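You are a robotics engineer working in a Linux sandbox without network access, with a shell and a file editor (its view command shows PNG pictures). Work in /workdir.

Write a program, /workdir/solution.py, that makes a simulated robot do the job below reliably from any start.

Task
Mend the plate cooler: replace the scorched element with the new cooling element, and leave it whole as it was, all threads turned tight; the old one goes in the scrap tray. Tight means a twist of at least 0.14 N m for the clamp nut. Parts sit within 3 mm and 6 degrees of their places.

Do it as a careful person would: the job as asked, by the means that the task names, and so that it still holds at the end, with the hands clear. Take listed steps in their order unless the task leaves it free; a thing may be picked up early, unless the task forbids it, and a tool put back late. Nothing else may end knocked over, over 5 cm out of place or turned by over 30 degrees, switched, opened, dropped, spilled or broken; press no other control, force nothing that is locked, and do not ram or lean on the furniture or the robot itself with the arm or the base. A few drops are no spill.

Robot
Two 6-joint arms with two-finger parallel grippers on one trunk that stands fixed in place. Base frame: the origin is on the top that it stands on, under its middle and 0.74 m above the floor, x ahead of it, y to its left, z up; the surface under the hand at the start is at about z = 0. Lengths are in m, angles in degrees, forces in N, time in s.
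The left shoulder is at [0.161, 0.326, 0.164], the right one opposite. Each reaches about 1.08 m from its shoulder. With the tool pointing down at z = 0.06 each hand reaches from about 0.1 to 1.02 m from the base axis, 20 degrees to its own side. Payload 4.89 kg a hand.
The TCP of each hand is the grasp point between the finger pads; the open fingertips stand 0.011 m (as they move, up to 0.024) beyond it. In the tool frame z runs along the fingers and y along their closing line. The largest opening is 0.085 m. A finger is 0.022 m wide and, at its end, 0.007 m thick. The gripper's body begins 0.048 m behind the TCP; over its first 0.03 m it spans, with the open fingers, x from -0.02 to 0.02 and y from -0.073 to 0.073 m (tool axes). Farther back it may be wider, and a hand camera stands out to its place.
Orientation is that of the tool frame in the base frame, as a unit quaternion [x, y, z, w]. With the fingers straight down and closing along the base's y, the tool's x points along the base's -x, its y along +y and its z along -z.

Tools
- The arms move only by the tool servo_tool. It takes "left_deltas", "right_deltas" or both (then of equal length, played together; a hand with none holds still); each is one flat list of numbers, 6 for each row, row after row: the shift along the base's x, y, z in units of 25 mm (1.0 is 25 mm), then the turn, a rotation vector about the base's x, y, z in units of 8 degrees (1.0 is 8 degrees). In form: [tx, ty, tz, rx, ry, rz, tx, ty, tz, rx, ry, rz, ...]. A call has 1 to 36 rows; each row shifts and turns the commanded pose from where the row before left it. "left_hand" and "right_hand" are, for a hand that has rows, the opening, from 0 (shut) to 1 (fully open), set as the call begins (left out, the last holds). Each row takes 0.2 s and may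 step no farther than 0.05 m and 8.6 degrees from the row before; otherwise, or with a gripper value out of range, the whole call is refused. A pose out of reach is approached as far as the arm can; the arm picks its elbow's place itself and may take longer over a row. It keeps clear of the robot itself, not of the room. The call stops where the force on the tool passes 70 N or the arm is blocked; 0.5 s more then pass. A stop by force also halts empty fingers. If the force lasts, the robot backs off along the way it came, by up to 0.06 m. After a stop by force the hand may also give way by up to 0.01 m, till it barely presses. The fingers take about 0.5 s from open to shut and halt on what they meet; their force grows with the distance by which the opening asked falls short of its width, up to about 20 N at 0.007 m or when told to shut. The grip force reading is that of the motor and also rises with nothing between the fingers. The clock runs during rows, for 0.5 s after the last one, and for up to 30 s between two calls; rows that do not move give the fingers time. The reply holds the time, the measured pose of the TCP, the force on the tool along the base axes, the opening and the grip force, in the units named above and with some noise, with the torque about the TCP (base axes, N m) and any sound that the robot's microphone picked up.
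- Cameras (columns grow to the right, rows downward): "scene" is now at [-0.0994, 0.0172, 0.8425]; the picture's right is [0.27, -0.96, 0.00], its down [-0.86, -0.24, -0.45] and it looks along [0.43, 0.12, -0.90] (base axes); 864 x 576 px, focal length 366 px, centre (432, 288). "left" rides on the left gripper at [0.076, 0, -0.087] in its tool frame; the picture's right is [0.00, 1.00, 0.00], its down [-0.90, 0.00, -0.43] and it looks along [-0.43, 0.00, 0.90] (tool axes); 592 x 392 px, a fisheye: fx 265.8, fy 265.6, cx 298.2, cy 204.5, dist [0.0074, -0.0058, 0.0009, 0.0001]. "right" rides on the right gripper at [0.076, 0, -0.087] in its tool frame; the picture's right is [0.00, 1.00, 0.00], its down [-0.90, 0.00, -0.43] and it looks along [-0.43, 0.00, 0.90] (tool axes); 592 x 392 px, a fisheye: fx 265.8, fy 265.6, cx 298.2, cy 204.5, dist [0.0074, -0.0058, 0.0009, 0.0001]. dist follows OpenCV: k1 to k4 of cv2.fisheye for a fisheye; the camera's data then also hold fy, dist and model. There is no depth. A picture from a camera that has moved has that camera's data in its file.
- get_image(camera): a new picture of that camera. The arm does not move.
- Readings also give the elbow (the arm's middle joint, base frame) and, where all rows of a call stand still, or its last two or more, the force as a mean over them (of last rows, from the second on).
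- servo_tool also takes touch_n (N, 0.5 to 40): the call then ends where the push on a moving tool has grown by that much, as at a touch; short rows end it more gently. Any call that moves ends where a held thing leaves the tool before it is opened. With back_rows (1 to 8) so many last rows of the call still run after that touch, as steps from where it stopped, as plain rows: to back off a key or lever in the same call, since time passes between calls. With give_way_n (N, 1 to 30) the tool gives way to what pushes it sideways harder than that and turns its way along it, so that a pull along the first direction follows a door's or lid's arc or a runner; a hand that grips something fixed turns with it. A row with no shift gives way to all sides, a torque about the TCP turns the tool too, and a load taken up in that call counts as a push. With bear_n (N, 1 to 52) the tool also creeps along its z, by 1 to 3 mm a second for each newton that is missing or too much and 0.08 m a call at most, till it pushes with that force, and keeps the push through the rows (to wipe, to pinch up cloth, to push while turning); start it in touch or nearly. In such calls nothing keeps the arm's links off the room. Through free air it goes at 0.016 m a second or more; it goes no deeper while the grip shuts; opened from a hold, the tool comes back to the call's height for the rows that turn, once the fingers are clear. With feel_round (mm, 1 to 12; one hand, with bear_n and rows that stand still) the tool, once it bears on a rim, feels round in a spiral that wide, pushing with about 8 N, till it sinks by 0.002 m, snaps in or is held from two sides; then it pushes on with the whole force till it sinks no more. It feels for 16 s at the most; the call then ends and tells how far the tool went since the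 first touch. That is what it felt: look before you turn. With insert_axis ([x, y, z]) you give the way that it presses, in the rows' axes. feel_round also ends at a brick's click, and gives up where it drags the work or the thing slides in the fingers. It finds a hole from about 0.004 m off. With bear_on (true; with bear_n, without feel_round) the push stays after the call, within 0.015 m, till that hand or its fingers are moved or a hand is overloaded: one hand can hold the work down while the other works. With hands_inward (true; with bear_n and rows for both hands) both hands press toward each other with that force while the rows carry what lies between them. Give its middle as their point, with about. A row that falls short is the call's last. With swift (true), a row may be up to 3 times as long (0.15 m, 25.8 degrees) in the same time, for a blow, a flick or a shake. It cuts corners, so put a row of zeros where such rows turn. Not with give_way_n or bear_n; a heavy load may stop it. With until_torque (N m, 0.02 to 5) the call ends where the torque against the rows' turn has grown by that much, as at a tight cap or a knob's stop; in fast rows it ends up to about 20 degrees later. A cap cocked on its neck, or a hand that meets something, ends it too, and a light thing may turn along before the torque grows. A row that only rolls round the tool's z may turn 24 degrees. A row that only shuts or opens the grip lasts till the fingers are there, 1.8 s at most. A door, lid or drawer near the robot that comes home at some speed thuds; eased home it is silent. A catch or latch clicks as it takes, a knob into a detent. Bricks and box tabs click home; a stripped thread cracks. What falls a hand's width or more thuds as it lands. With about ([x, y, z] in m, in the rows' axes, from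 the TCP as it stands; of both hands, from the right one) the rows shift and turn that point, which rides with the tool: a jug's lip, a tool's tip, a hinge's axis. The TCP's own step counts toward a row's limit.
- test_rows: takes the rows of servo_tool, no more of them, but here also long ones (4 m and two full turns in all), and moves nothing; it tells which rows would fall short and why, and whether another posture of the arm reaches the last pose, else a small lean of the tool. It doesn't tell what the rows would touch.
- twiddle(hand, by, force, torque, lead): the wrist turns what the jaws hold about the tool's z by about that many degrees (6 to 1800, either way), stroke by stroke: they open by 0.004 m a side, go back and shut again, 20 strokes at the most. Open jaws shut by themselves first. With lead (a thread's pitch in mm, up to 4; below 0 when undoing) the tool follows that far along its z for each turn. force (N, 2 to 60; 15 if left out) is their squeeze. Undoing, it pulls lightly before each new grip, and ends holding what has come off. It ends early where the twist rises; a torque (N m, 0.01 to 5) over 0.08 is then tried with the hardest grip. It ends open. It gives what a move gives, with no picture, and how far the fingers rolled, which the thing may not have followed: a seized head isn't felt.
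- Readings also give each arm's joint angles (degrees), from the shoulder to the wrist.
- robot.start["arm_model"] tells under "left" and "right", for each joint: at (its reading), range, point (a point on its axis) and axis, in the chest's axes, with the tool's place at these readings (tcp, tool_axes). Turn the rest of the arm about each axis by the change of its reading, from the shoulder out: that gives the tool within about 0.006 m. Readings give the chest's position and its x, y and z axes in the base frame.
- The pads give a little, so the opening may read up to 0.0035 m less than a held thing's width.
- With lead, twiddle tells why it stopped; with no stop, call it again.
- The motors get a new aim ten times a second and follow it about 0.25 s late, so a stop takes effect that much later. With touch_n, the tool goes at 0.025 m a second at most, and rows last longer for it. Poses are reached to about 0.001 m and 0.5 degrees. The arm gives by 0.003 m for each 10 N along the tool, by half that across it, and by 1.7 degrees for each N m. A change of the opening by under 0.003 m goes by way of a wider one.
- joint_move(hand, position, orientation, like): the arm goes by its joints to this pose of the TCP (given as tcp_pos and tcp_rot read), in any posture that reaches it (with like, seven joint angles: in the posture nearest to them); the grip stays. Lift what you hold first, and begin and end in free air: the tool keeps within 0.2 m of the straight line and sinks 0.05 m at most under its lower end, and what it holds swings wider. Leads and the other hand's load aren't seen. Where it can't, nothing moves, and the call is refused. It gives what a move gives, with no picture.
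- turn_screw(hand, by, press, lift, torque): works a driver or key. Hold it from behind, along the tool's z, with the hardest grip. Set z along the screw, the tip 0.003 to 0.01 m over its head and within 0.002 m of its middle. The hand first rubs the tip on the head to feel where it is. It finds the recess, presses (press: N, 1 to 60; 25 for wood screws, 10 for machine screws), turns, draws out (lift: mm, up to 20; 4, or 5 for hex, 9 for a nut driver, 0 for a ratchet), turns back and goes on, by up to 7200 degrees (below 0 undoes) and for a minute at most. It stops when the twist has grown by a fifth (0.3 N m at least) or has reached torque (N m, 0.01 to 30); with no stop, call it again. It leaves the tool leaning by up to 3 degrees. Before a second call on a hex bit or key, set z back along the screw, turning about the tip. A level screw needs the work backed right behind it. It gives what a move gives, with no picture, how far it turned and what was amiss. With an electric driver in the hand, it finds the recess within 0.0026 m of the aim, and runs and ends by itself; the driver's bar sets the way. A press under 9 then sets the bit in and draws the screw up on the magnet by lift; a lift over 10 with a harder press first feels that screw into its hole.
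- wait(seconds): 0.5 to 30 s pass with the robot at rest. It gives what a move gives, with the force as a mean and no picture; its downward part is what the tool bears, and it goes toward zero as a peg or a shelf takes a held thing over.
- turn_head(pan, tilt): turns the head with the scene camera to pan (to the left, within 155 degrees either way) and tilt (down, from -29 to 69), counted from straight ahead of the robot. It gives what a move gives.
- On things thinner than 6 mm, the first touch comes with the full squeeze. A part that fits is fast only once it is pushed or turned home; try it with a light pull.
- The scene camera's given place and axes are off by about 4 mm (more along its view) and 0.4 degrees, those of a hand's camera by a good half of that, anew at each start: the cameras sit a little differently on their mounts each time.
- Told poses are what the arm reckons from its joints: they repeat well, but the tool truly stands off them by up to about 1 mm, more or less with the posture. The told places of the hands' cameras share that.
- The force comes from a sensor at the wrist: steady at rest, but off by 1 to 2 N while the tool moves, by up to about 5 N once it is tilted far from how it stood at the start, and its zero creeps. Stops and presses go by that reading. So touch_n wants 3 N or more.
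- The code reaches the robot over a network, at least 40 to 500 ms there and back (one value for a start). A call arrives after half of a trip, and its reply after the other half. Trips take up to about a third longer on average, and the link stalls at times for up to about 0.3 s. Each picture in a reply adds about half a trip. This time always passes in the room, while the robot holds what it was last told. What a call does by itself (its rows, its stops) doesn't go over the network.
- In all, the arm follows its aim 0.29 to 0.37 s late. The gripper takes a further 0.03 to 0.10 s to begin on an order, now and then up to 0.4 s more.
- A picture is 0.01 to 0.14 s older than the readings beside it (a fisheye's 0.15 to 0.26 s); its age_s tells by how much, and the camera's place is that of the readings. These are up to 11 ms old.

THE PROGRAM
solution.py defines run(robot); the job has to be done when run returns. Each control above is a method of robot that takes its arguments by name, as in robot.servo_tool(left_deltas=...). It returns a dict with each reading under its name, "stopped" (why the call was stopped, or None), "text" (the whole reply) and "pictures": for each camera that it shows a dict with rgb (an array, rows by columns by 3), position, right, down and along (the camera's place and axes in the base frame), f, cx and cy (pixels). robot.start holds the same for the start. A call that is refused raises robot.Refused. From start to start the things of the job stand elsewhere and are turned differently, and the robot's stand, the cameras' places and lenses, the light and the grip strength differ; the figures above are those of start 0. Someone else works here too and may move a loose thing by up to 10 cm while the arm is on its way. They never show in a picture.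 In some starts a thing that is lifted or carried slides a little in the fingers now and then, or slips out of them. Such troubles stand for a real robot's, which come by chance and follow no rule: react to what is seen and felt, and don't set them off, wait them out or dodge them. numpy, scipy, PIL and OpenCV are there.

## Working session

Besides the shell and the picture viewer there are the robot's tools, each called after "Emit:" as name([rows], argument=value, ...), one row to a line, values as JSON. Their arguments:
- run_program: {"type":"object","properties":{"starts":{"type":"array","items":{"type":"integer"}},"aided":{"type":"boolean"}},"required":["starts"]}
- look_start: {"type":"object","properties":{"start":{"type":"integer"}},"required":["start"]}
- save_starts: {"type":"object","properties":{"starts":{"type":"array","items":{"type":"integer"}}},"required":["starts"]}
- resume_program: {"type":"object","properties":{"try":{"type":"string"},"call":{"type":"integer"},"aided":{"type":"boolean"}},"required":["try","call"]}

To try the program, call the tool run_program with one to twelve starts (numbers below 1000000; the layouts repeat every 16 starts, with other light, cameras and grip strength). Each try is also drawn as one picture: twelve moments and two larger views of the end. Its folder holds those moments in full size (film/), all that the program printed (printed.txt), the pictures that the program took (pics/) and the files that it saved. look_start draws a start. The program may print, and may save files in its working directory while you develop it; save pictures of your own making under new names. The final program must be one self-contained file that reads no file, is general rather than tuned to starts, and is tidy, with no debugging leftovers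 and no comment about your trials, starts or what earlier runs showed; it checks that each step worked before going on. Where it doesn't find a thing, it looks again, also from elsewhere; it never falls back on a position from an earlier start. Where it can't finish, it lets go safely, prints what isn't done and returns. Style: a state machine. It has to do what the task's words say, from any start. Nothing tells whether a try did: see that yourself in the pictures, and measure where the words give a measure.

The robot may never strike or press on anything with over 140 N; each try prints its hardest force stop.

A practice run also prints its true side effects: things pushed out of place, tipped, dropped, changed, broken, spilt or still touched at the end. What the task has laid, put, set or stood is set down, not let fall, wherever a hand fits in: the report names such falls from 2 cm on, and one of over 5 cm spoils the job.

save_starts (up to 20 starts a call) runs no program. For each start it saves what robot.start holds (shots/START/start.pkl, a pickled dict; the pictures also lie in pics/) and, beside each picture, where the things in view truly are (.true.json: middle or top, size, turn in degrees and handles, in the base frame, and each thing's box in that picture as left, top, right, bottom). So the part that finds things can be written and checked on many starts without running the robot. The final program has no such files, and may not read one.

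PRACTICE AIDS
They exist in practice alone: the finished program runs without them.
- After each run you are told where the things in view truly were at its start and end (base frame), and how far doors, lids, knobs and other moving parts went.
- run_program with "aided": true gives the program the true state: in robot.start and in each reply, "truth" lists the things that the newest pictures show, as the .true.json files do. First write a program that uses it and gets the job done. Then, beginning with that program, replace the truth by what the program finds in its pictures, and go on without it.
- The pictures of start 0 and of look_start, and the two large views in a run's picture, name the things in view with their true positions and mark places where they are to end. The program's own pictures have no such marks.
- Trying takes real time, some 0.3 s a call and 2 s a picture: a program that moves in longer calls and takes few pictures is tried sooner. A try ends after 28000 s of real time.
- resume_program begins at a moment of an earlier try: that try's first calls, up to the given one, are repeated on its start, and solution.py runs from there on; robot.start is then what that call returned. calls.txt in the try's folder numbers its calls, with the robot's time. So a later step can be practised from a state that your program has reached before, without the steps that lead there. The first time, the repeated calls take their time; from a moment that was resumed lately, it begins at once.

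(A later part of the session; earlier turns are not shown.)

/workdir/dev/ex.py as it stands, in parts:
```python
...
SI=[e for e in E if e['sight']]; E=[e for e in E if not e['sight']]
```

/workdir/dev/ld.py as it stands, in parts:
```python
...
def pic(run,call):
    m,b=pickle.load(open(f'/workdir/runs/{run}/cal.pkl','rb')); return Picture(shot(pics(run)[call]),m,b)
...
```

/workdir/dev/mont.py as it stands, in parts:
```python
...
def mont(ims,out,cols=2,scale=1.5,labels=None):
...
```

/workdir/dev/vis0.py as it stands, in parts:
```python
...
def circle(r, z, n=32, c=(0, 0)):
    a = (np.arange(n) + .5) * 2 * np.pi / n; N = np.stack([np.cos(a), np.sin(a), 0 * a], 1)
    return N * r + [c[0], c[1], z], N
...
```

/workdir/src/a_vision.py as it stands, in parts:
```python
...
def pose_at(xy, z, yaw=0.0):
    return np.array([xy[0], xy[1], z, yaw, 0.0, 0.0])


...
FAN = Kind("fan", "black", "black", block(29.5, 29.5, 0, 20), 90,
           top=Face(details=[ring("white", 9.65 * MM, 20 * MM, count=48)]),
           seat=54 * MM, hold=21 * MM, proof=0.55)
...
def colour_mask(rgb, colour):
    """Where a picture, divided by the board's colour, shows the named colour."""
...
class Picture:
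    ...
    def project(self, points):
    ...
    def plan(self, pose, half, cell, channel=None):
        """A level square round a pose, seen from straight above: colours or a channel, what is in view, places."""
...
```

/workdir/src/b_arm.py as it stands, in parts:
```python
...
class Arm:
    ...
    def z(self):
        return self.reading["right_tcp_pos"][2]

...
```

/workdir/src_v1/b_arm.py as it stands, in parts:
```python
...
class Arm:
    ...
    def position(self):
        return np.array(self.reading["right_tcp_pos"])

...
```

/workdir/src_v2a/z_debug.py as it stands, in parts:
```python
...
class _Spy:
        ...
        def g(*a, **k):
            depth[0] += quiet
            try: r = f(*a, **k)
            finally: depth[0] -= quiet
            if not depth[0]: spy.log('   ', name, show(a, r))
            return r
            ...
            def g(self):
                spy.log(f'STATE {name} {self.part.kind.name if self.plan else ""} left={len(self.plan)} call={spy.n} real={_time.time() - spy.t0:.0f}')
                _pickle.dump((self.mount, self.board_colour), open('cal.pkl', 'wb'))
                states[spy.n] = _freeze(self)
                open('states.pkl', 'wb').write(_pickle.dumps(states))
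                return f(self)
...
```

```bash
cd /workdir; sed -n 1,360p src/c_job.py
```

```text
# ---------------------------------------------------------------- the board

TRAVEL = 0.147              # the TCP above the board where a held part clears the whole cooler
OVERVIEW = 0.27
BOARD_AHEAD = 0.21          # from the cooler's middle to the board's far edge, behind which the leaflet stands


class Board:
    """A map of how high things stand above the board."""
    CELL = 3 * MM
    CLUTTER = 9 * MM        # the height taken for whatever is not bare board

    def __init__(self, picture, cooler):
        rgb, clear, self.places = picture.plan(pose_at(cooler, cooler[2]), 0.45, self.CELL)
        bare = cv2.medianBlur((colour_mask(cv2.blur(rgb, (3, 3)), "board") & clear).astype(np.uint8), 3)
        self.floor, self.ground = cooler[2], np.where(bare, 0, self.CLUTTER)
        self.ground[self.places[..., 0] > cooler[0] + BOARD_AHEAD + 0.02] = TRAVEL
        self.ground[np.linalg.norm(self.places, axis=-1) < 0.17] = 1.0      # the robot's trunk

    def cells(self, points):
        return (points[:, :2] - self.places[0, 0]) / self.CELL

    def footprint(self, corners):
        return patch(self.cells(corners)[:, ::-1], self.ground.shape) > 0

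    def avoid(self, corners):
        self.ground = np.maximum(self.ground, self.CLUTTER * self.footprint(corners))

    def heights(self, tray, bodies):
        """The map with the tray and bodies on it, each body given by its corners."""
        heights = np.where(self.footprint(placed(TRAY.body, tray)), 0, self.ground)
        walls = [placed(spin("z", side).apply(TRAY_WALL), tray) for side in range(0, 360, 90)]
        for corners in [placed(TRAY_BOTTOM, tray), *walls, *bodies]:
            heights = np.maximum(heights, max(corners[:, 2].max() - self.floor, MM) * self.footprint(corners))
        return heights

    def depths(self, heights, points):
        """How deep each point lies in what stands on the board."""
        tops = map_coordinates(heights, self.cells(points).T, order=0, mode="nearest")
        return np.maximum(self.floor + tops - points[:, 2], 0)


# ---------------------------------------------------------------- the job

ASIDE = pose_at((0.40, -0.25), 0.33)    # where the right hand leaves the head camera's view free
TRIES = 30                  # states that one step of the plan may take


@dataclass(eq=False)
class Part:
    """Its place is one of: fitted, started (a nut on its thread), hand, tray,
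    aside (flat on the board), sighted (lying anywhere else) and astray (to be looked for)."""
    kind: Kind
    place: str
    stud: int = 0           # 1 or -1 for a part that belongs on one stud
    pose: np.ndarray = None  # where it was last known to be loose


class Job:
    """The state machine. Each state does one thing, checks it and returns the next state."""

    def __init__(self, robot):
        self.robot, self.arm = robot, Arm(robot)
        self.mount, self.board_colour = np.zeros(6), np.ones(3)
        self.cooler = None          # the pose of its underside; its z is the board's
        self.plate_offset = np.zeros(6)
        self.tray = self.board = None
        self.grip = None            # the grasp in which the part is held
        self.failed = []            # poses of the hand in which it has not got hold of the part
        self.cruise = TRAVEL
        self.tries = 0
        self.nuts = [Part(NUT, "fitted", stud) for stud in (-1, 1)]
        stack = self.nuts + [Part(COLLAR, "fitted", stud) for stud in (-1, 1)]
        stack += [Part(kind, "fitted") for kind in (GUARD, FAN, SINK)]
        self.old, self.new = Part(OLD_ELEMENT, "fitted"), Part(NEW_ELEMENT, "astray")
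        self.parts = stack + [self.old, self.new]
        self.plan = [(part, "aside") for part in stack] + [(self.old, "tray"), (self.new, "fitted")]
        self.plan += [(part, "fitted") for part in reversed(stack)]

    @property
    def part(self):
        return self.plan[0][0]

    @property
    def floor(self):
        return self.cooler[2]

    def run(self):
        state = self.make_room
        while state:
            try:
                state = state()
            except Setback as setback:
                print(f"Trying again: {setback}.")
                if isinstance(setback, Slipped):
                    self.arm.load, self.part.place = None, "astray"
                    self.part.pose = pose_at(self.arm.pose, self.floor)
                state = self.next_step if state not in (self.give_up, self.withdraw) else None
            except (Stuck, self.robot.Refused) as trouble:
                print(f"Stopping: {trouble}.")
                state = self.give_up if state not in (self.give_up, self.withdraw) else None

    # ------------------------------------------------------------ getting about

    def travel(self, pose, **options):
        """Bring the hand over everything to a pose."""
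        arm, cruise = self.arm, self.floor + self.cruise
        if not arm.load:
            arm.release()
        if arm.aim[2] < cruise - 2 * MM:
            arm.level(cruise, step=0.015)
        arm.move(raised(pose, max(cruise - pose[2], 0)), **options)
        if apart(arm.pose, pose) < 5 * MM and pose[2] < cruise:
            arm.level(pose[2], step=0.02)
        if apart(arm.pose, pose) > 5 * MM:
            raise FellShort("the hand does not reach the place")

    def hover(self, pose, **options):
        self.travel(raised(pose, self.floor + self.cruise - pose[2]), **options)

    def snapshot(self):
        return Picture(self.robot.get_image(camera="right")["pictures"]["right"], self.mount, self.board_colour)

    def look(self):
        self.arm.weigh_in()
        return self.snapshot()

    def look_down_on(self, xy, yaw, height, **options):
        """A picture with the camera straight above a place, or as near to it as the hand may go."""
        tcp = xy[:2] + turned((CAMERA_BACK, 0), yaw)
        tcp[0] = min(tcp[0], self.cooler[0] + BOARD_AHEAD + 0.05)
        out = tcp - self.arm.axis
        out *= np.clip(np.hypot(*out), 0.35, REACH - 0.03) / np.hypot(*out)
        with suppress(FellShort):
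            self.travel(pose_at(self.arm.axis + out, self.floor + height, yaw), **options)
        return self.look()

    def probe(self, face, above=6 * MM, below=6 * MM):
        """Feel with shut fingers for a face that should be at a pose. Gives its height, or None."""
        tips = fingertips(0)
        self.travel(raised(face, tips + above), width=0.0)
        touch = self.arm.touch_down(face[2] + tips - below)
        return None if touch is None else touch - tips

    # ------------------------------------------------------------ where things are

    def seat(self, part):
        offset = turned((part.stud * STUD_OFFSET,) * 2, self.cooler[3])
        return pose_at(self.cooler[:2] + offset, self.floor + part.kind.seat, self.cooler[3])

    def on_cooler(self, pose):
        return apart(pose, self.cooler) < 0.09

    def others(self, part):
        """The kinds and poses of the cooler's plate and of the other parts, as far as they are known."""
        parts = [(other.kind, self.seat(other) if other.place in ("fitted", "started") else other.pose)
                 for other in self.parts if other is not part and other.place != "astray"]
        return [(PLATE, self.cooler), *parts]

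    def heights(self, part):
        """The map of the board with everything but one part on it."""
        studs = [placed(STUD + [stud * STUD_OFFSET, stud * STUD_OFFSET, 0], self.cooler) for stud in (-1, 1)]
        return self.board.heights(self.tray, studs + [placed(kind.body, pose) for kind, pose in self.others(part)])

    def measure_cooler(self):
        """The cooler has play in its frame, so find its plate anew."""
        for height in (TRAVEL, TRAVEL + 0.04):
            picture = self.look_down_on(self.cooler, self.cooler[3], height)
            plate = fit([picture], PLATE, self.cooler + self.plate_offset)
            if plate.support > PLATE.proof:
                self.cooler = plate.pose - self.plate_offset
                return picture
        raise Setback("the cooler's plate does not lie as it did")

    def outlooks(self, near):
        """Places and pictures of them: first a given one, then others all over the board."""
        yield near[:2], self.look_down_on(near[:2] - (0.03, 0), 0, OVERVIEW - 0.05, width=0.0)
        for offset in ((0, 0), (0, 0.22), (0, -0.22), (0.13, 0.12), (0.13, -0.12), (-0.1, 0.12), (-0.1, -0.12)):
            place = self.cooler[:2] + offset
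            yield place, self.look_down_on(place - (0.04, 0), 0, OVERVIEW)

    def find_tray(self):
        if self.tray is not None and self.see_tray(self.tray):
            return
        for place, picture in self.outlooks(self.cooler if self.tray is None else self.tray):
            if any(self.arm.reaches(rough) and self.see_tray(rough)
                   for rough in picture.search(TRAY, place, 0.35, self.floor)[:2]):
                return
        raise Stuck("the scrap tray is not to be found")

    def see_tray(self, near):
        """Look from above for the tray's rim near a place. Gives the picture if it is there."""
        picture = self.look_down_on(near, self.cooler[3], 0.17)
        for rough in picture.search(TRAY, near, 0.15, self.floor):
            tray = fit([picture], TRAY, rough, range(6))
            if tray.support > TRAY.proof and abs(tray.pose[2] - self.floor) < 0.025:
                self.tray = tray.pose
                return picture
        return None

    def tray_is_filled(self):
        picture = self.see_tray(self.tray)
        return bool(picture) and picture.share("orange", raised(self.tray, TRAY_FLOOR), 0.04) < 0.9

    def clues(self, part):
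        """Lines on which the middle of a missing part may lie, each from the board up, and how far off it may be."""
        kind, levels = part.kind, self.floor + np.array([[0.01 * level + 3 * MM] for level in range(12)])
        last = self.cooler if part.pose is None else part.pose
        at_last, at_cooler = (np.hstack([np.tile(pose[:2], (len(levels), 1)), levels]) for pose in (last, self.cooler))
        likely = [(at_cooler[2:], 0.022 if kind.symmetry else 0.05), (at_last, 0.05)] if part.pose is not None else []
        if likely and apart(last, self.cooler) < 0.04:
            yield likely.pop(0)
        tried = []
        for place, picture in self.outlooks(last):
            ground = np.array([*place, self.floor + kind.height / 2])
            for middle in sightings(picture, kind, ground, 0.25, self.others(part)):
                if all(apart(middle, other) > 0.012 for other in tried) and middle[0] < self.cooler[0] + BOARD_AHEAD:
                    tried.append(middle)
                    yield picture.behind(middle, levels), 0.022
            while likely:
                yield likely.pop()

    def examine(self, part, line, radius):
        """Look from four sides for a part near a line. Tells whether it is there, and notes how it lies."""
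        kind, high = part.kind, apart(line[-1], self.cooler) < 0.06 and apart(line[len(line) // 2], self.cooler) < 0.06
        middle = line[-3 if high else 1]
        pictures = [self.look_down_on(middle[:2] + offset, 0, 0.22 if high else self.cruise, width=0.0)
                    for offset in ((-0.01, -0.07), (-0.075, 0), (-0.01, 0.07), (0.02, 0))]
        pose = locate(pictures, kind, line, radius, self.others(part))
        if pose is None:
            return False
        if not kind.symmetry and not 20 < tilt(pose) < 160:
            middle = kind.middle(pose)
            pose = kind.lying(middle, spin("x", 180 * (kind is NUT and shows_boss(pictures, middle))))
        part.pose, part.place = pose, "sighted"
        if tilt(pose) < 4:
            part.pose = kind.lying(kind.middle(pose), spin("z", pose[3]))
            if abs(part.pose[2] - self.floor) < 2 * MM and not self.on_cooler(pose):
                part.pose[2], part.place = self.floor, "aside"
        return True

    def feel_on_cooler(self, part):
        """Feel for a flat part that has dropped onto the cooler. Tells whether it is there."""
        seat = self.seat(part)
        lowest = raised(seat, 3 * MM)
        top = self.probe(lowest, above=self.floor + self.cruise - fingertips(0) - lowest[2], below=0)
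        if top is not None:
            part.pose, part.place = pose_at(seat, max(top - part.kind.height, seat[2]), seat[3]), "sighted"
        return top is not None

    def find(self, part):
        may_be_felt = part.kind.symmetry and part.pose is not None and apart(part.pose, self.cooler) < 0.06
        for line, radius in self.clues(part):
            if self.examine(part, line, radius) or may_be_felt and self.feel_on_cooler(part):
                return
            may_be_felt = False
        raise Stuck(f"the {part.kind.name} is not to be found")

    # ------------------------------------------------------------ room for the hand

    def hindrance(self, kind, hand, heights):
        """A measure of what is in the way of the hand at a pose, and of how awkward that pose is."""
        hand[3] = nearest(hand[3], self.arm.middle_yaw(hand), 360)
        hindrance = self.board.depths(heights, placed(hand_points(kind), hand)).sum() / MM
        hindrance += tilt(hand) / 10 + abs(hand[3] - self.cooler[3]) / 200
        return hindrance if self.arm.reaches(hand) else np.inf

    def best_grasp(self, kind, pose, heights):
        """The least hindered way to grasp a part, and that hindrance."""
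        def cost(grasp):
            repeats = sum(np.all(abs(grasp.hand - hand) < [0.01] * 3 + [20, 12, 12]) for hand in self.failed)
            detours = (not grasp.snug) + 3 * (1 - grasp.upright) + 6 * repeats
            return self.hindrance(kind, grasp.hand, heights) + 10 * detours

        return min(((grasp, cost(grasp)) for grasp in grasps(kind, pose)), key=lambda entry: entry[1])

    def bare_spot(self, kind, heights):
        """A place on the bare board with room for the held part and, as far as can be had, for the hand."""
        offset = self.board.places - self.cooler[:2]
        handy = (abs(offset[..., 1]) > 0.125) & (offset[..., 0] < 0.145)
        handy &= np.linalg.norm(self.board.places - self.arm.axis, axis=-1) < REACH - 0.04
        wish = (0.14, -0.25) if self.grip.rest != self.grip.pitch or self.grip.upright < 1 else (0, 0)
        for margins, back in (((17, 25), 0.03), ((12, 15), 0.06), ((6, 9), 0.09)):
            room = np.array([kind.half, room_for(kind) / 2]) + MM * np.array(margins)
            cells = 2 * np.ceil((room if self.grip.snug else room[[1, 1]]) / Board.CELL).astype(int) + 1
            fits = cv2.erode((heights == 0).astype(np.uint8), np.ones(cells, np.uint8), borderValue=0) > 0
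            fits &= handy & (offset[..., 0] > -back)
            if fits.any():
                closest = np.linalg.norm(offset[fits] - wish, axis=-1).argmin()
                return pose_at(self.board.places[fits][closest], self.floor, self.cooler[3])
        raise Stuck(f"there is no room for the {kind.name} on the board")

    # ------------------------------------------------------------ states: getting ready

    def make_room(self):
        if swing_left_arm_back(self.robot)["stopped"]:
            raise Stuck("the left arm cannot make room")
        return self.find_cooler

    def find_cooler(self):
        """Look for the blue guard with the head camera, and from above for its two red nuts."""
        middle = pose_at((0.4, 0.1), 0.0)
        for pan, nod in ((20, 65), (0, 55), (45, 55), (-30, 55)):
            self.arm.level(ASIDE[2])
            self.arm.move(ASIDE, width=0.0)
            self.robot.turn_head(pan=pan, tilt=nod)
            shot = self.robot.get_image(camera="scene")["pictures"]["scene"]
            scene = Picture(shot, board=Picture(shot).usual_colour(middle, 0.3))
            for rough in scene.search(GUARD, middle, 0.55, GUARD.seat):
                if scene.share("red", rough, 0.06) > 0.01 and self.arm.reaches(rough) and self.see_cooler(rough):
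                    return self.calibrate
        raise Stuck("the cooler is not to be found")

    def see_cooler(self, rough):
        self.cooler, self.board_colour = pose_at(rough, 0.0), np.ones(3)
        self.board_colour = self.look_down_on(rough, 0, OVERVIEW).usual_colour(self.cooler, 0.13)
        picture = self.snapshot()
        for pose in picture.search(GUARD, rough, 0.06, rough[2]):
            guard = fit([picture], GUARD, pose, (0, 1, 2, 3))
            floor = guard.pose[2] - GUARD.seat
            nuts = picture.search(NUT, guard.pose, 0.045, floor + NUT.seat)
            if guard.support > GUARD.proof and len(nuts) == 2:
                yaw = nearest(guard.pose[3], bearing(nuts[0] - nuts[1]) - 45, 90)
                self.cooler = pose_at(guard.pose, floor, nearest(yaw, 0, 180))
                return True
        return False

    def calibrate(self):
        """Find the hand camera's true place from views of the cooler, and the guard's height by touch."""
        guard, pictures, poses = raised(self.cooler, GUARD.seat), [], []
        views = [(0, (-0.02, side), 0.19) for side in (0.1, -0.1)]
        views += [(yaw, offset, height) for yaw in (-90, 0, 90, 180)
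                  for offset, height in (((0, 0), 0.155), ((-0.08, 0), 0.21))]
        for yaw, offset, height in views:
            picture = self.look_down_on(guard[:2] + turned(offset, yaw), yaw, height)
            for rough in picture.search(GUARD, guard, 0.02, guard[2])[:1]:
                found = fit([picture], GUARD, pose_at(rough, guard[2], guard[3]), (0, 1, 2, 3))
                if found.support > GUARD.proof:
                    pictures.append(picture)
                    poses.append(found.pose)
        if len(pictures) < 7:
            raise Setback("the guard was not seen from all sides")
        top = self.probe(raised(np.mean(poses, axis=0), GUARD.height), above=14 * MM, below=14 * MM)
        if top is None:
            raise Setback("the guard was not felt")
        mount, cooler, miss = fit_mount(pictures, poses, top)
        if miss > 0.4:
            raise Setback("the views of the cooler do not agree")
        self.mount, self.cooler, self.plate_offset = mount, cooler, np.zeros(6)
        self.measure_cooler()
        self.cooler, self.plate_offset = cooler, self.cooler - cooler
        return self.survey

    def survey(self):
        """Map the board, and find the scrap tray and the new element."""
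        board = Board(self.look_down_on(self.cooler[:2] - (0.02, 0), 0, OVERVIEW + 0.03), self.cooler)
        self.find_tray()
        self.find(self.new)
```

```bash
cd /workdir; sed -n 360,700p src/c_job.py
```

```text
        self.find(self.new)
        self.board = board
        return self.next_step

    # ------------------------------------------------------------ states: the plan

    def next_step(self):
        while self.plan and self.part.place == self.plan[0][1]:
            print(f"{self.part.kind.name}: {self.part.place}")
            self.plan.pop(0)
            self.tries, self.cruise = 0, TRAVEL
        self.tries += 1
        if self.tries > TRIES:
            raise Stuck("the same step has failed again and again")
        if self.board is None:
            return self.find_cooler
        if not self.plan:
            return self.inspect
        part, goal = self.plan[0]
        if part.place == "hand" and (goal == "aside" or not self.grip.snug):
            return self.lay_aside
        if part.place == "hand":
            return self.scrap if goal == "tray" else self.start_nut if part.kind is NUT else self.fit_on
        if part.place == "fitted":
            return self.unscrew if part.kind is NUT else self.lift_off
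        return {"started": self.run_down, "astray": self.search}.get(part.place, self.pick_up)

    def search(self):
        self.cruise = TRAVEL + 0.025
        self.find(self.part)
        return self.next_step

    # ------------------------------------------------------------ states: taking parts

    def go_round(self, kind, pose, grasp, width):
        """Bring the open fingers down round a part."""
        down = -(attitude(grasp.hand) * spin("y", -grasp.pitch)).apply(UP)
        start = grasp.hand - [*down * (np.ptp(placed(kind.body, pose) @ down) + 4 * MM), 0, 0, 0]
        if grasp.snug:
            self.travel(start, width=width)
        else:
            self.hover(start, width=width)
            self.arm.weigh_in()
            if self.arm.touch_down(start[2], force=5):
                raise Setback(f"the hand met something on its way to the {kind.name}")
        if self.arm.move(grasp.hand, step=5 * MM, touch_n=6):
            if (grasp.hand - self.arm.pose)[:3] @ down > (2 * MM if grasp.snug else kind.height / 2):
                raise Setback(f"the fingers met something on their way round the {kind.name}")
            self.arm.level(self.arm.z + MM)

    def take(self, pose, grasp):
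        """The fingers are shut on the part, which lies at the pose. Lift it clear of everything."""
        arm, kind = self.arm, self.part.kind
        middle = attitude(arm.pose).inv().apply(kind.middle(pose) - arm.pose[:3]) * [1, 0, 1]
        grasp.inside, grasp.hand = kind.lying(middle, attitude(grasp.inside)), arm.pose
        if grasp.snug:
            arm.stay()
            grasp.picture = self.snapshot()
        self.grip, arm.load, self.part.place = grasp, kind, "hand"
        level = pose_of(arm.aim[:3], attitude(arm.aim) * spin("y", -grasp.pitch))
        if tilt(level) > 4:
            rise = 1.4 * kind.half * np.sin(np.radians(tilt(level)))
            arm.move(pitched(arm.aim[:3] + UP * rise, nearest(level[3], arm.aim[3], 360), grasp.pitch),
                     step=2 * MM, give_way_n=3)
        if self.on_cooler(pose) and not self.draw_off():
            arm.touch_down(grasp.hand[2])
            arm.release()
            self.part.place, self.part.pose = "astray", pose
            raise Setback(f"the {kind.name} is caught on the cooler")
        self.failed = []

    def draw_off(self):
        """Lift the held part off the studs without lifting the cooler. Tells whether it has come free."""
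        arm, levels = self.arm, [self.arm.z]
        while arm.level(self.floor + self.cruise, step=5 * MM, touch_n=3.5):
            arm.stay(5, give_way_n=1.5)
            levels.append(arm.z)
            if len(levels) > 3 and levels[-1] < levels[-4] + 2 * MM:
                return False
        return True

    def unscrew(self):
        arm, part = self.arm, self.part
        self.measure_cooler()
        nut = self.seat(part)
        nut[2] = part.pose[2] if part.place == "sighted" else nut[2]
        nut[3], high = arm.yaw_limits(nut)
        self.go_round(NUT, nut, plain_grasp(NUT, nut), room_for(NUT))
        for _ in range(12):
            arm.grasp(NUT)
            arm.roll_to(high)
            if not self.thread_holds():
                loose = pose_at(arm.pose, arm.z - NUT.hold, high)
                self.take(loose, plain_grasp(NUT, loose))
                return self.next_step
            nut[2] += PITCH * (high - nut[3]) / 360
            arm.level(nut[2] + NUT.hold)
            arm.roll_to(nut[3], wait=1, width=2 * NUT.half + 10 * MM)
        raise Setback("the nut does not come off")

    def thread_holds(self):
        """Draw the held nut up, a little at a time, till its thread is felt to hold it."""
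        for _ in range(3):
            self.arm.level(self.arm.aim[2] + 2 * MM, settle=3)
            if self.arm.force[2] < -1.7:
                return True
        return False

    def lift_off(self):
        part, kind = self.part, self.part.kind
        if part is self.old:
            self.find_tray()
        self.measure_cooler()
        part.pose, part.place = self.seat(part), "astray"
        grasp = plain_grasp(kind, part.pose)
        self.go_round(kind, part.pose, grasp, room_for(kind))
        self.arm.grasp(kind)
        self.take(part.pose, grasp)
        return self.next_step

    def pick_up(self):
        part, kind = self.part, self.part.kind
        if kind is NUT and apart(part.pose, self.seat(part)) < 3 * MM and tilt(part.pose) < 10:
            return self.unscrew
        heights, sighted, part.place = self.heights(part), part.place == "sighted", "astray"
        grasp, hindrance = self.best_grasp(kind, part.pose, heights)
        if hindrance == np.inf:
            raise Stuck(f"the {kind.name} lies out of reach")
        self.failed.append(grasp.hand.copy())
        grasp.snug &= not self.on_cooler(part.pose)
        if grasp.snug:
            grasp = self.confirm(part, grasp.hand[3], sighted)
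        roomy = kind.symmetry and apart(part.pose, self.cooler) < 0.02
        self.go_round(kind, part.pose, grasp, FULL_OPENING if roomy else room_for(kind))
        self.arm.grasp(kind)
        self.take(part.pose, grasp)
        return self.next_step

    def confirm(self, part, yaw, feel):
        """Measure a part that lies flat, its height by touch if need be. Gives the grasp nearest to a yaw."""
        kind = part.kind
        if feel:
            top = self.probe(pose_at(part.pose, part.pose[2] + kind.height, yaw), below=3 * MM)
            if top is None:
                raise Setback(f"the {kind.name} is not felt where it was seen")
            part.pose[2] = top - kind.height
        height = TRAVEL if kind.symmetry else 0.1
        self.travel(pose_at(part.pose, self.floor + height, yaw), width=room_for(kind))
        picture = self.look()
        found = fit([picture], kind, fit([picture], kind, part.pose).pose)
        if found.support < kind.proof or picture.cover(kind, found.pose) < 0.4:
            raise Setback(f"the {kind.name} does not lie where it did")
        part.pose = found.pose
        part.pose[3] = nearest(found.pose[3], yaw, kind.symmetry) if kind.symmetry else yaw
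        return plain_grasp(kind, part.pose)

    # ------------------------------------------------------------ states: putting parts down

    def set_down(self, hand, leeway):
        """Lower the held part toward a pose of the hand till it is borne, and let go."""
        self.travel(raised(hand, leeway))
        if self.arm.touch_down(hand[2] - 0.015) is None:
            raise Setback(f"nothing bears the {self.part.kind.name}")
        self.part.pose = carried(self.grip.inside, hand)
        self.arm.release()

    def lay_aside(self):
        part, kind, grip = self.part, self.part.kind, self.grip
        heights = self.heights(part)
        spot = self.bare_spot(kind, heights)

        def cost(hand):
            return self.hindrance(kind, hand, heights) + self.best_grasp(kind, carried(grip.inside, hand), heights)[1]

        hand = min((grip.resting(kind, spot + [0, 0, 0, yaw, 0, 0]) for yaw in (0, 90, 180, 270)), key=cost)
        try:
            if grip.snug:
                self.hover(hand)
                beside = spot - [*turned((kind.half / 2, 0), hand[3]), 0, 0, 0, 0]
                if self.look().share("board", beside, kind.half) < 0.8:
                    raise Setback("something lies on the spot")
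            self.set_down(hand, 0.012 if grip.snug else 0.03)
        except Setback as setback:
            if not isinstance(setback, Slipped):
                self.board.avoid(placed(kind.body, spot))
            raise
        part.place = "aside" if grip.snug else "astray"
        return self.next_step

    def scrap(self):
        if not self.see_tray(self.tray):
            self.lay_aside()
            self.find_tray()
            return self.next_step
        floor = pose_at(self.tray, self.tray[2] + TRAY_FLOOR, self.cooler[3])
        self.set_down(self.grip.resting(OLD_ELEMENT, floor), 0.025)
        self.old.place = "astray"
        if self.tray_is_filled():
            self.old.place = "tray"
        return self.next_step

    # ------------------------------------------------------------ states: fitting parts

    def bring_over(self, yaw, rim):
        """Bring the held part over its seat, just above a rim. Gives the pose of the hand with the part home."""
        kind, seat = self.part.kind, self.seat(self.part)
        home = self.grip.resting(kind, pose_at(seat, seat[2], yaw))
        above = raised(home, self.floor + rim + 6 * MM - seat[2])
        if kind is NEW_ELEMENT:     # it cannot be made out against the white plate
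            self.hover(home + [*turned((0.06, 0), yaw), 0, 0, 0, 0])
        else:
            self.travel(above)
        moved = slide(self.grip.picture, self.look(), kind, carried(self.grip.inside, self.grip.hand))
        if moved > 1.2 and self.tries < TRIES / 2:
            self.grip.snug = False
            raise Setback(f"the {kind.name} has slid in the fingers")
        if kind is NEW_ELEMENT:
            self.travel(above)
        return home

    def feel_for_hole(self):
        self.arm.stay(3, bear_n=6, feel_round=3)

    def fit_on(self):
        arm, part, kind = self.arm, self.part, self.part.kind
        home = self.bring_over(self.cooler[3], kind.seat + kind.height if kind is NEW_ELEMENT else STUD_TOP)[2]
        arm.touch_down(home - 3 * MM, force=4)
        if arm.z > home + 1.5 * MM:
            self.feel_for_hole()
            arm.touch_down(home - 3 * MM, force=4)
        if arm.z > home + 3 * MM:
            self.grip.snug = False
            self.take(carried(self.grip.inside, arm.pose), self.grip)
            raise Setback(f"the {kind.name} does not go home")
        arm.release()
        part.pose, part.place = self.seat(part), "astray"
        self.check_seat(part)
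        return self.next_step

    def check_seat(self, part):
        """Take a part as fitted if its top is at the right height or, for a collar, if it is seen on its stud."""
        kind, top = part.kind, raised(self.seat(part), part.kind.height)
        felt = top[2] if kind is COLLAR else self.probe(top)
        picture = self.measure_cooler()
        if felt is None or abs(felt - top[2]) > 1.5 * MM or kind is COLLAR and picture.cover(kind, self.seat(part)) < 0.3:
            raise Setback(f"the {kind.name} does not sit well")
        part.place = "fitted"

    def start_nut(self):
        """Set the nut on its stud and turn it till a pull shows that the thread has taken it."""
        arm = self.arm
        low, high = arm.yaw_limits(self.seat(self.part))
        on_rim = self.bring_over(high, STUD_TOP)[2] + STUD_TOP - NUT.seat
        arm.touch_down(on_rim - 8 * MM)
        if arm.z > on_rim - 1.3 * MM:
            self.feel_for_hole()
        for _ in range(3):
            z = arm.z
            arm.level(z - MM)
            arm.roll_to(low, until_torque=0.08)
            if self.thread_holds():
                arm.level(z - MM)
                arm.load, self.part.place = None, "started"
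                return self.next_step
            arm.roll_to(high)
            arm.touch_down(on_rim - 8 * MM)
        self.grip.snug = False
        raise Setback("the nut does not take the thread")

    def run_down(self):
        """Turn a started nut down in long, light strokes, then tight."""
        arm, part, seat = self.arm, self.part, self.seat(self.part)
        low, high = arm.yaw_limits(seat)
        if apart(arm.pose, seat) > 3 * MM or arm.z > seat[2] + NUT.hold + 8 * MM:
            nut = pose_at(seat, seat[2] + 2 * MM, high)
            self.go_round(NUT, nut, plain_grasp(NUT, nut), room_for(NUT))
        for _ in range(9):
            arm.roll_to(high, wait=1, width=2 * NUT.half + 10 * MM)
            arm.move(pose_at(seat, max(arm.aim[2] - PITCH * (high - low) / 360, seat[2] + NUT.hold), high))
            arm.grasp(NUT, width=2 * NUT.half - 3.7 * MM)
            if arm.roll_to(low, until_torque=0.08):
                break
        part.pose, part.place = seat, "astray"
        if not any(arm.tighten() for _ in range(4)):
            raise Setback("the nut does not get tight")
        self.check_seat(part)
        return self.next_step

    # ------------------------------------------------------------ states: the end

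    def inspect(self):
        """Try both nuts once more and see that the scorched element still lies in the tray."""
        for nut in map(self.seat, self.nuts):
            self.go_round(NUT, nut, plain_grasp(NUT, nut), room_for(NUT))
            if not any(self.arm.tighten() for _ in range(2)):
                raise Setback("a nut is not tight")
        self.find_tray()
        if not self.tray_is_filled():
            self.old.place = "astray"
            self.plan.append((self.old, "tray"))
            raise Setback("the scorched element is not in the tray")
        print("The cooler is mended.")
        return self.withdraw

    def give_up(self):
        doings = {"aside": "take off the", "tray": "scrap the", "fitted": "fit the"}
        left = [f"{doings[goal]} {part.kind.name}" for part, goal in self.plan]
        print("Not done:", ", ".join(left + ["the last check"]) + ".")
        if self.arm.load:
            try:
                self.lay_aside()
            except (Setback, Stuck):
                self.arm.load = None
                self.arm.touch_down(self.floor)
        return self.withdraw

    def withdraw(self):
        self.arm.release()
        self.arm.level(max(self.arm.z, OVERVIEW), step=0.015)


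def run(robot):
    Job(robot).run()
```

```bash
cd /workdir; cat src/z_debug.py; cat dev/ld.py dev/t3.py dev/ex.py dev/ex2.py dev/ex3.py; cat build.sh drops.sh rec.sh tr.sh
```

```text
# ================= development wrapper =================
import time as _time, pickle as _pickle, traceback as _tb, os as _os, io as _io
np.set_printoptions(suppress=True, precision=1, linewidth=220)
_K = np.array([1000, 1000, 1000, 1, 1, 1])
_DROPS = []


class _Spy:
    def __init__(s, robot):
        s._r = robot; s.start = robot.start; s.Refused = robot.Refused; s.n = 0; s.pic = 0; s.truth = {}; s.t0 = _time.time(); s.clock = 0
        s.f = open('trace.txt', 'w')
    def log(s, *a):
        print(*a, file=s.f, flush=True)
    def __getattr__(s, name):
        def call(**kw):
            rep = getattr(s._r, name)(**kw); s.n += 1
            if name == 'get_image':
                s.pic += 1
                T = [f"{t['name']}:{np.round(np.array(t['centre']) * 1000).astype(int).tolist()},{t.get('yaw')},{t.get('tilt')}".replace(' ', '') for t in rep.get('truth', []) if 'centre' in t and any(k in t['name'] for k in ('nut', 'collar', 'guard', 'fan', 'sink', 'element', 'plate', 'tray'))]
                new = [t for t in T if t not in s.truth]; s.truth = {t: 1 for t in T} | {t: 1 for t in s.truth if not any(t.split(':')[0] == u.split(':')[0] for u in T)}
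                s.log(f'  #{s.n} pic', ' '.join(new)); return rep
            s.clock = rep['clock']
            o = {k: round(float(v), 2) for k, v in kw.items() if 'deltas' not in k and k != 'hand'}
            d = np.array(kw.get('right_deltas', [0] * 6)).reshape(-1, 6)
            extra = [l for l in rep['text'].split('\n') if l and not l.startswith(('left', 'right', 'chest', 'head', 'clock', 'stopped'))]
            p = pose_of(rep['right_tcp_pos'], Rotation.from_quat(rep['right_tcp_rot']) * FINGERS_DOWN) * _K
            s.log(f"  #{s.n} t={rep['clock']:.0f} {name[:5]} {len(d)}r d={(d.sum(0) * ROW_UNITS * _K)[[0,1,2,5]]} {o or ''} p={p[:3]} {p[3:].round().astype(int)} F={rep['right_wrist_force']} Tz={rep['right_wrist_torque'][2]} w={rep['right_opening'] * 1000:.1f} g={rep['right_gripper_force']} {(rep['stopped'] or '')[:150]} {extra or ''}".replace('right_hand', 'h'))
            return rep
        return call


_KINDS = {k.name: k for k in (NUT, COLLAR, GUARD, FAN, SINK, NEW_ELEMENT, OLD_ELEMENT)}


def _freeze(job):
    d = {k: v for k, v in vars(job).items() if k not in ('robot', 'arm', 'grip', 'parts', 'plan', 'nuts', 'old', 'new', 'board')}
    d['P'] = [{k: v for k, v in vars(p).items() if k != 'kind'} for p in job.parts]
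    d['plan'] = [(job.parts.index(p), g) for p, g in job.plan]
    a = job.arm
    d['A'] = dict(aim=a.aim, target=a.target, tare=a.tare, load=a.load and a.load.name, start={k: job.robot.start[k] for k in ('arm_model', 'chest position')})
    if job.board is not None:
        import zlib
        d['B'] = (job.board.floor, job.board.places[0, 0].copy(), job.board.ground.shape, zlib.compress(job.board.ground.tobytes()))
    if job.grip: d['G'] = {k: v for k, v in vars(job.grip).items() if k != 'picture'}
    return _pickle.loads(_pickle.dumps(d))


def _thaw(job, d):
    A = d.pop('A'); a = job.arm
    a.aim, a.target, a.tare, a.load = A['aim'], A['target'], A['tare'], _KINDS.get(A['load'])
    for p, v in zip(job.parts, d.pop('P')): vars(p).update(v)
    job.plan = [(job.parts[i], g) for i, g in d.pop('plan')]
    if 'B' in d:
        import zlib
        b = job.board = Board.__new__(Board); b.floor, o, shape, z = d.pop('B')
        b.ground = np.frombuffer(zlib.decompress(z)).reshape(shape).copy()
        b.places = o + Board.CELL * np.stack(np.meshgrid(np.arange(shape[0]), np.arange(shape[1]), indexing='ij'), -1)
    G = d.pop('G', None)
    vars(job).update(d)
    if G:
        job.grip = Grasp(**G); job.grip.picture = job.snapshot() if a.load else None


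def _harness(spy, holder):
    """Practice only: open the fingers in mid-carry, as _DROPS says: (plan steps left, phase, share of the way)."""
    rng = np.random.default_rng(int(spy.start['pictures']['right']['rgb'].sum()) if spy.start.get('pictures') else 1)
    todo = _DROPS(rng) if callable(_DROPS) else list(_DROPS)
    spy.log('DROPS', todo)
    plain = Arm.play
    def play(arm, path, width=None, **options):
        job = holder[0]
        if arm.load and job.plan and len(path) > 2:
            shift = path[-1] - arm.aim
            phase = 'carry' if np.hypot(*shift[:2]) > 0.05 else 'up' if shift[2] > 0.02 else 'down' if shift[2] < -0.01 else None
            for entry in todo:
                if entry[0] == len(job.plan) and entry[1] == phase:
                    todo.remove(entry); cut = min(int(entry[2] * len(path)), len(path) - 2); kind = arm.load
                    if cut: plain(arm, path[:cut])
                    arm.load = None; spy.log('DROP', kind.name, entry); G['print'](f'drop {kind.name} {phase}')
                    plain(arm, path[cut:cut + 2], width=2 * kind.half + 0.006)
                    arm.level(max(arm.aim[2], job.floor + TRAVEL)); arm.load = kind
                    return plain(arm, [arm.aim] * 3, width=0.0)
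        return plain(arm, path, width, **options)
    G = globals(); Arm.play = play


def run(robot):
    spy = _Spy(robot); G = globals(); plain = print; states = {}; holder = []; depth = [0]
    def both(*a):
        spy.log('PRINT', *a)
        if not str(a[0]).endswith((': aside', ': fitted', ': tray')): plain(f'[{spy.n}]', str(a[0]).replace('Trying again: the ', '~')[:90], *a[1:])
    G['print'] = lambda *a, **k: plain(*a, **k) if k else both(*a)
    def wrap(owner, name, show, quiet=False):
        f = owner[name] if isinstance(owner, dict) else getattr(owner, name)
        def g(*a, **k):
            depth[0] += quiet
            try: r = f(*a, **k)
            finally: depth[0] -= quiet
            if not depth[0]: spy.log('   ', name, show(a, r))
            return r
        owner.__setitem__(name, g) if isinstance(owner, dict) else setattr(owner, name, g)
    P = lambda p: None if p is None else np.round(np.asarray(p) * _K[:len(p)], 1).tolist()
    wrap(G, 'fit', lambda a, r: f'{a[1].name} {np.round(r.pose * _K, 2).tolist()} {r.support:.2f}')
    wrap(G, 'slide', lambda a, r: f'{a[2].name} {r:.2f}')
    wrap(G, 'fit_mount', lambda a, r: f'{np.round(r[0] * _K, 2).tolist()} {np.round(r[1] * _K, 2).tolist()} {r[2]:.2f}', True)
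    wrap(G, 'locate', lambda a, r: f'{a[1].name} line {P(a[2][0])}..{P(a[2][-1])} r={a[3]} -> {P(r)}' + ('' if r is None else f' mid {P(a[1].middle(r))} tilt {tilt(r):.0f}'), True)
    wrap(G, 'sightings', lambda a, r: f'{a[1].name} {[P(p) for p in r]}', True)
    wrap(Picture, 'search', lambda a, r: f'{a[1].name} {[P(p[:4]) for p in r]}')
    wrap(Picture, 'share', lambda a, r: f'{a[1]} {r:.2f}')
    wrap(Picture, 'cover', lambda a, r: f'{a[1].name} {r:.2f}')
    wrap(Job, 'probe', lambda a, r: f'{None if r is None else round((r - a[1][2]) * 1000, 1)}')
    wrap(Job, 'best_grasp', lambda a, r: f'{P(r[0].hand)} pitch {r[0].pitch}->{r[0].rest} snug {r[0].snug} cost {r[1]:.1f}')
    for name in STATES:
        def deco(f, name=name):
            def g(self):
                spy.log(f'STATE {name} {self.part.kind.name if self.plan else ""} left={len(self.plan)} call={spy.n} real={_time.time() - spy.t0:.0f}')
                _pickle.dump((self.mount, self.board_colour), open('cal.pkl', 'wb'))
                states[spy.n] = _freeze(self)
                open('states.pkl', 'wb').write(_pickle.dumps(states))
                return f(self)
            return g
        setattr(Job, name, deco(getattr(Job, name)))
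    try:
        if '_RESUME' in G:
            d = _pickle.loads(_RESUME); spy.start = {**d['A']['start'], **robot.start}; spy.n = _RESUME_CALL
            job = Job(spy); _thaw(job, d); job.make_room = getattr(job, _RESUME_STATE)
        else:
            job = Job(spy)
        holder.append(job)
        if _DROPS: _harness(spy, holder)
        job.run()
    except Exception:
        plain(_tb.format_exc()[-700:]); spy.log(_tb.format_exc())
    plain(f'end t={spy.clock:.0f} calls={spy.n} real={_time.time() - spy.t0:.0f}')


STATES = ['make_room', 'find_cooler', 'calibrate', 'survey', 'search', 'unscrew', 'lift_off', 'lay_aside', 'scrap', 'pick_up', 'fit_on', 'start_nut', 'run_down', 'inspect', 'give_up', 'withdraw']
import sys,pickle,json,glob,time; sys.path.insert(0,'/workdir'); sys.path.insert(0,'/workdir/dev')
import numpy as np, cv2
exec(open('/workdir/src/a_vision.py').read())
from mont import mont
np.set_printoptions(suppress=True,precision=2,linewidth=200)
K=np.array([1000,1000,1000,1,1,1])
def pics(run):
    """call number -> file"""
    calls=[int(l.split()[0][1:]) for l in open(f'/workdir/runs/{run}/trace.txt') if l.startswith('  #') and l.split()[1]=='pic']
    F=sorted(f for f in glob.glob(f'/workdir/runs/{run}/pics/*.png') if not f.split('/')[-1].startswith('000'))
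    return dict(zip(calls,F))
def shot(f):
    d=json.load(open(f[:-4]+'.json')); d['rgb']=cv2.imread(f)[:,:,::-1].copy(); return d
def pic(run,call):
    m,b=pickle.load(open(f'/workdir/runs/{run}/cal.pkl','rb')); return Picture(shot(pics(run)[call]),m,b)
def show(run,calls,cols=3,scale=1,crop=None):
    P=pics(run); ims=[shot(P[c])['rgb'] for c in calls]
    if crop: ims=[i[crop[1]:crop[3],crop[0]:crop[2]] for i in ims]
    mont(ims,'/workdir/v/m.png',cols,scale,calls)
import sys,pickle,time; sys.path.insert(0,'/workdir')
from solution import *
import solution as S
class R:
    start=pickle.load(open('/workdir/shots/0/start.pkl','rb')); Refused=Exception
def job(run,call):
    j=Job(R); S._thaw(j,pickle.load(open(f'/workdir/runs/{run}/states.pkl','rb'))[call]); return j
if __name__=='__main__':
  for run,call in (('017_start100',302),('017_start109',241),('017_start108',606),('017_start108',394),('016_start42',291),('017_start108',657)):
    j=job(run,call); p=j.part; t=time.time(); H=j.heights(p); g,c=j.best_grasp(p.kind,p.pose,H)
    print(run,call,p.kind.name,p.pose*S._K,'->',g.hand*S._K,g.pitch,g.rest,g.upright,g.snug,round(c,1),round(time.time()-t,2))
# every examine of the runs: pictures, line, radius, taken, truth
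from ld import *
import re,ast,os
KINDS={k.name:k for k in (NUT,COLLAR,GUARD,FAN,SINK,NEW_ELEMENT,OLD_ELEMENT)}
TN={'clamp nut':'clampnut','collar':'studcollar','guard':'filterguard','fan':'squarefan','heat sink':'heatsink','new element':'coolingelement','scorched element':'scorchedelement'}
ORDER=[NUT,NUT,COLLAR,COLLAR,GUARD,FAN,SINK,OLD_ELEMENT,NEW_ELEMENT]
def examines(run):
    st=pickle.load(open(f'/workdir/runs/{run}/states.pkl','rb')); P=[]; T={}; call=0
    for l in open(f'/workdir/runs/{run}/trace.txt'):
        if l.startswith('STATE'): call=int(re.search(r'call=(\d+)',l)[1]); name=l.split()[1]
        if l.startswith('  #') and l.split()[1]=='pic':
            P.append(int(l.split()[0][1:])); new={}
            for t in l.split()[2:]:
                n,v=t.split(':'); v=ast.literal_eval(v); new.setdefault(n,[]).append((np.array(v[0])/1000,v[2]))
            for n in new: T[n]=(new[n]+T.get(n,[]))[:3 if n in('clampnut','studcollar') else 1]
        m=re.match(r'    locate (.*) line (\[.*?\])\.\.(\[.*?\]) r=([\d.]+) -> (.*)',l); s=re.match(r'    sightings (.*?) \[',l)
        if s: m=[0,s[1],'[0,0,0]','[0,0,10]','0','S']
        if m:
            k=KINDS[m[1]]; a,b=(np.array(ast.literal_eval(m[i]))/1000 for i in (2,3)); d=st[call]; c=d['cooler']; me=d['plan'][0][0] if name!='survey' else 8
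            taken=[(PLATE,c)]
            for i,(p,kk) in enumerate(zip(d['P'],ORDER)):
                if i==me or p['place']=='astray': continue
                taken.append((kk,pose_at(c[:2]+p['stud']*0.025,c[2]+kk.seat) if p['place'] in('fitted','started') else p['pose']))
            yield dict(run=run,calls=P[-4:],kind=k,line=np.linspace(a,b,int(round((b[2]-a[2])/.01))+1),radius=float(m[4]),taken=taken,truth=list(T.get(TN[k.name],[])),old=not m[5].startswith('None'),state=name,sight=bool(s),cooler=c)
E=[e for r in sorted(os.listdir('/workdir/runs')) if r[:3] in('016','017','018','019','020') for e in examines(r)]
SI=[e for e in E if e['sight']]; E=[e for e in E if not e['sight']]
from ex import *
cv2.setNumThreads(1)
src=open('/workdir/src/a_vision.py').read(); i=src.index('def locate'); j=src.index('    if best and best.support',i); exec(src[i:j]+'    return best\n')
par=int(sys.argv[1])
for i,e in enumerate(E):
    if i%2!=par or (e['state']=='survey' and i%3): continue
    P=[pic(e['run'],c) for c in e['calls']]; k=e['kind']; f=locate(P,k,e['line'],e['radius'],e['taken'])
    if f is None: print(i,k.name,'none'); continue
    d,tt=min([(np.linalg.norm(k.middle(f.pose)-t[0])*1000,t[1]) for t in e['truth']] or [(999,0)])
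    print(i,e['run'][-3:],e['calls'][-1],k.name.replace(' ','_'),'TRUE' if d<6 else 'near' if d<30 else 'false',f"d={d:.0f} tilt={tilt(f.pose):.0f}/{tt} sup={f.support:.2f} loose={(abs(f.misses)<1.5).sum()/f.sought:.2f} cov={np.percentile([p.cover(k,f.pose) for p in P],75):.2f} z={k.middle(f.pose)[2]*1000:.0f} dc={apart(f.pose,e['cooler'])*1000:.0f}",flush=True)
from ex import *
cv2.setNumThreads(1)
par=int(sys.argv[1])
for i,e in enumerate(SI):
    if i%2!=par or (e['state']=='survey' and i%3): continue
    p=pic(e['run'],e['calls'][-1]); k=e['kind']; g=np.array([p.position[0]+.035,p.position[1],e['cooler'][2]+k.height/2])
    S=[m for m in sightings(p,k,g,.25,e['taken']) if m[0]<e['cooler'][0]+.21]; B=blobs(p,k,g,.25,e['taken'])
    T=[p.behind(t[0],g[2]) for t in e['truth'] if not any(o is k and o.contains(q,t[0]) for o,q in e['taken'])]
    d=lambda m:round(min([apart(m,t) for t in T] or [9])*1000)
    print(i,e['run'][-3:],e['calls'][-1],k.name,[d(m) for m in S],'blobs',[d(m) for m in B],'tilt',[t[1] for t in e['truth']][:1],'off',d(g),flush=True)
#!/bin/bash
cd /workdir
if [ "$1" = final ]; then cat src/a_vision.py src/b_arm.py src/c_job.py > solution.py; else cat src/a_vision.py src/b_arm.py src/c_job.py src/z_debug.py > solution.py; fi
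python -c "import ast;ast.parse(open('solution.py').read())" && python -c "import solution" && wc -l solution.py
#!/bin/bash
# dev build with N random practice drops
cd /workdir; ./build.sh
cat >> solution.py <<P

_DROPS = lambda rng: [(int(left), str(rng.choice(['up', 'carry', 'carry', 'down'])), float(rng.uniform(0.1, 0.9))) for left in rng.choice(${2:-np.arange(1, 17)}, $1, replace=False)]
P
#!/bin/bash
# rec.sh RUN : the recovery episodes in short
python - "$@" <<'P'
import sys,re
for run in sys.argv[1:]:
    print('=====',run); on=False; last=''
    for l in open(f'/workdir/runs/{run}/trace.txt'):
        l=l.rstrip()
        if l.startswith('PRINT Trying') or l.startswith('PRINT Stop'): on=True; print(l[6:].replace('Trying again: the ','~')[:110]); continue
        if l.startswith('PRINT') and re.search(r': (aside|fitted|tray)$',l):
            if on: print('  ok',l[6:])
            on=False
        if not on: continue
        if l.startswith('STATE'): w=l.split(); last=w[1]; print(' ',w[1],w[-2].replace('call=','#'),end=':\n' if 0 else '\n') if w[1]!='x' else 0
        elif ' locate ' in l: print('     loc',l.split('r=')[1][:5],l.split('->')[1][:100] if 'None' in l else l.split('mid')[1])
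        elif 'best_grasp' in l and last=='pick_up': print('     ',l.strip()[11:].replace(', ',','))
        elif ' probe ' in l: print('     ',l.strip())
        elif ' pic ' in l and len(l.split())>2 and last=='search': print('      T',' '.join(l.split()[2:])[:150])
P
#!/bin/bash
# tr.sh RUN FROM TO : trace lines between two calls
awk -v a=$2 -v b=$3 '/^  #/{n=substr($1,2)+0} n>=a&&n<=b' /workdir/runs/$1/trace.txt | grep -v " 1r d=\[0. 0. 0. 0.\]  p=" | sed 's/servo //; s/stopped in row/STOP/; s/(right hand): the force on the tool changed by as much as was asked.*//; s/  */ /g; s/\[ /[/g' | cut -c1-${4:-170}
```

```bash
cd /workdir/dev; cat > t6.py <<'P'
from ex import *
ims=[];labs=[]
for e in SI:
    if e['kind'] is FAN and (e['run'],e['calls'][-1]) in [('017_start100',248),('017_start100',275),('018_start114',246),('018_start114',273),('018_start114',288)]:
        p=pic(e['run'],e['calls'][-1]); k=FAN; g=np.array([p.position[0]+.035,p.position[1],e['cooler'][2]+k.height/2])
        rgb,clear,places=p.plan(pose_at(g,g[2]),.25,k.half/10)
        m=(colour_mask(rgb,'black')&clear)
        im=np.clip(p.rgb*170,0,255).astype(np.uint8).copy()
        for t in e['truth']:
            u=p.project(t[0]); cv2.circle(im,tuple(int(x) for x in u),3,(255,0,0),-1)
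        ims.append(im); labs.append(e['calls'][-1])
        mm=np.repeat((m[::-1,::-1]*255).astype(np.uint8)[...,None],3,2); mm=cv2.resize(mm,(392,392),interpolation=cv2.INTER_NEAREST); z=np.zeros_like(im); z[:,:392]=mm
        ims.append(z); labs.append(0)
        print(e['run'],e['calls'][-1],e['truth'])
mont(ims,'/workdir/v/m.png',4,0.8,labs)
P
python t6.py
```

```text
017_start100 248 [(array([0.22, 0.29, 0.04]), 90)]
017_start100 275 [(array([0.22, 0.29, 0.04]), 90)]
018_start114 246 [(array([0.27, 0.28, 0.05]), 90)]
018_start114 273 [(array([0.27, 0.28, 0.05]), 90)]
018_start114 288 [(array([0.27, 0.28, 0.05]), 90)]
```

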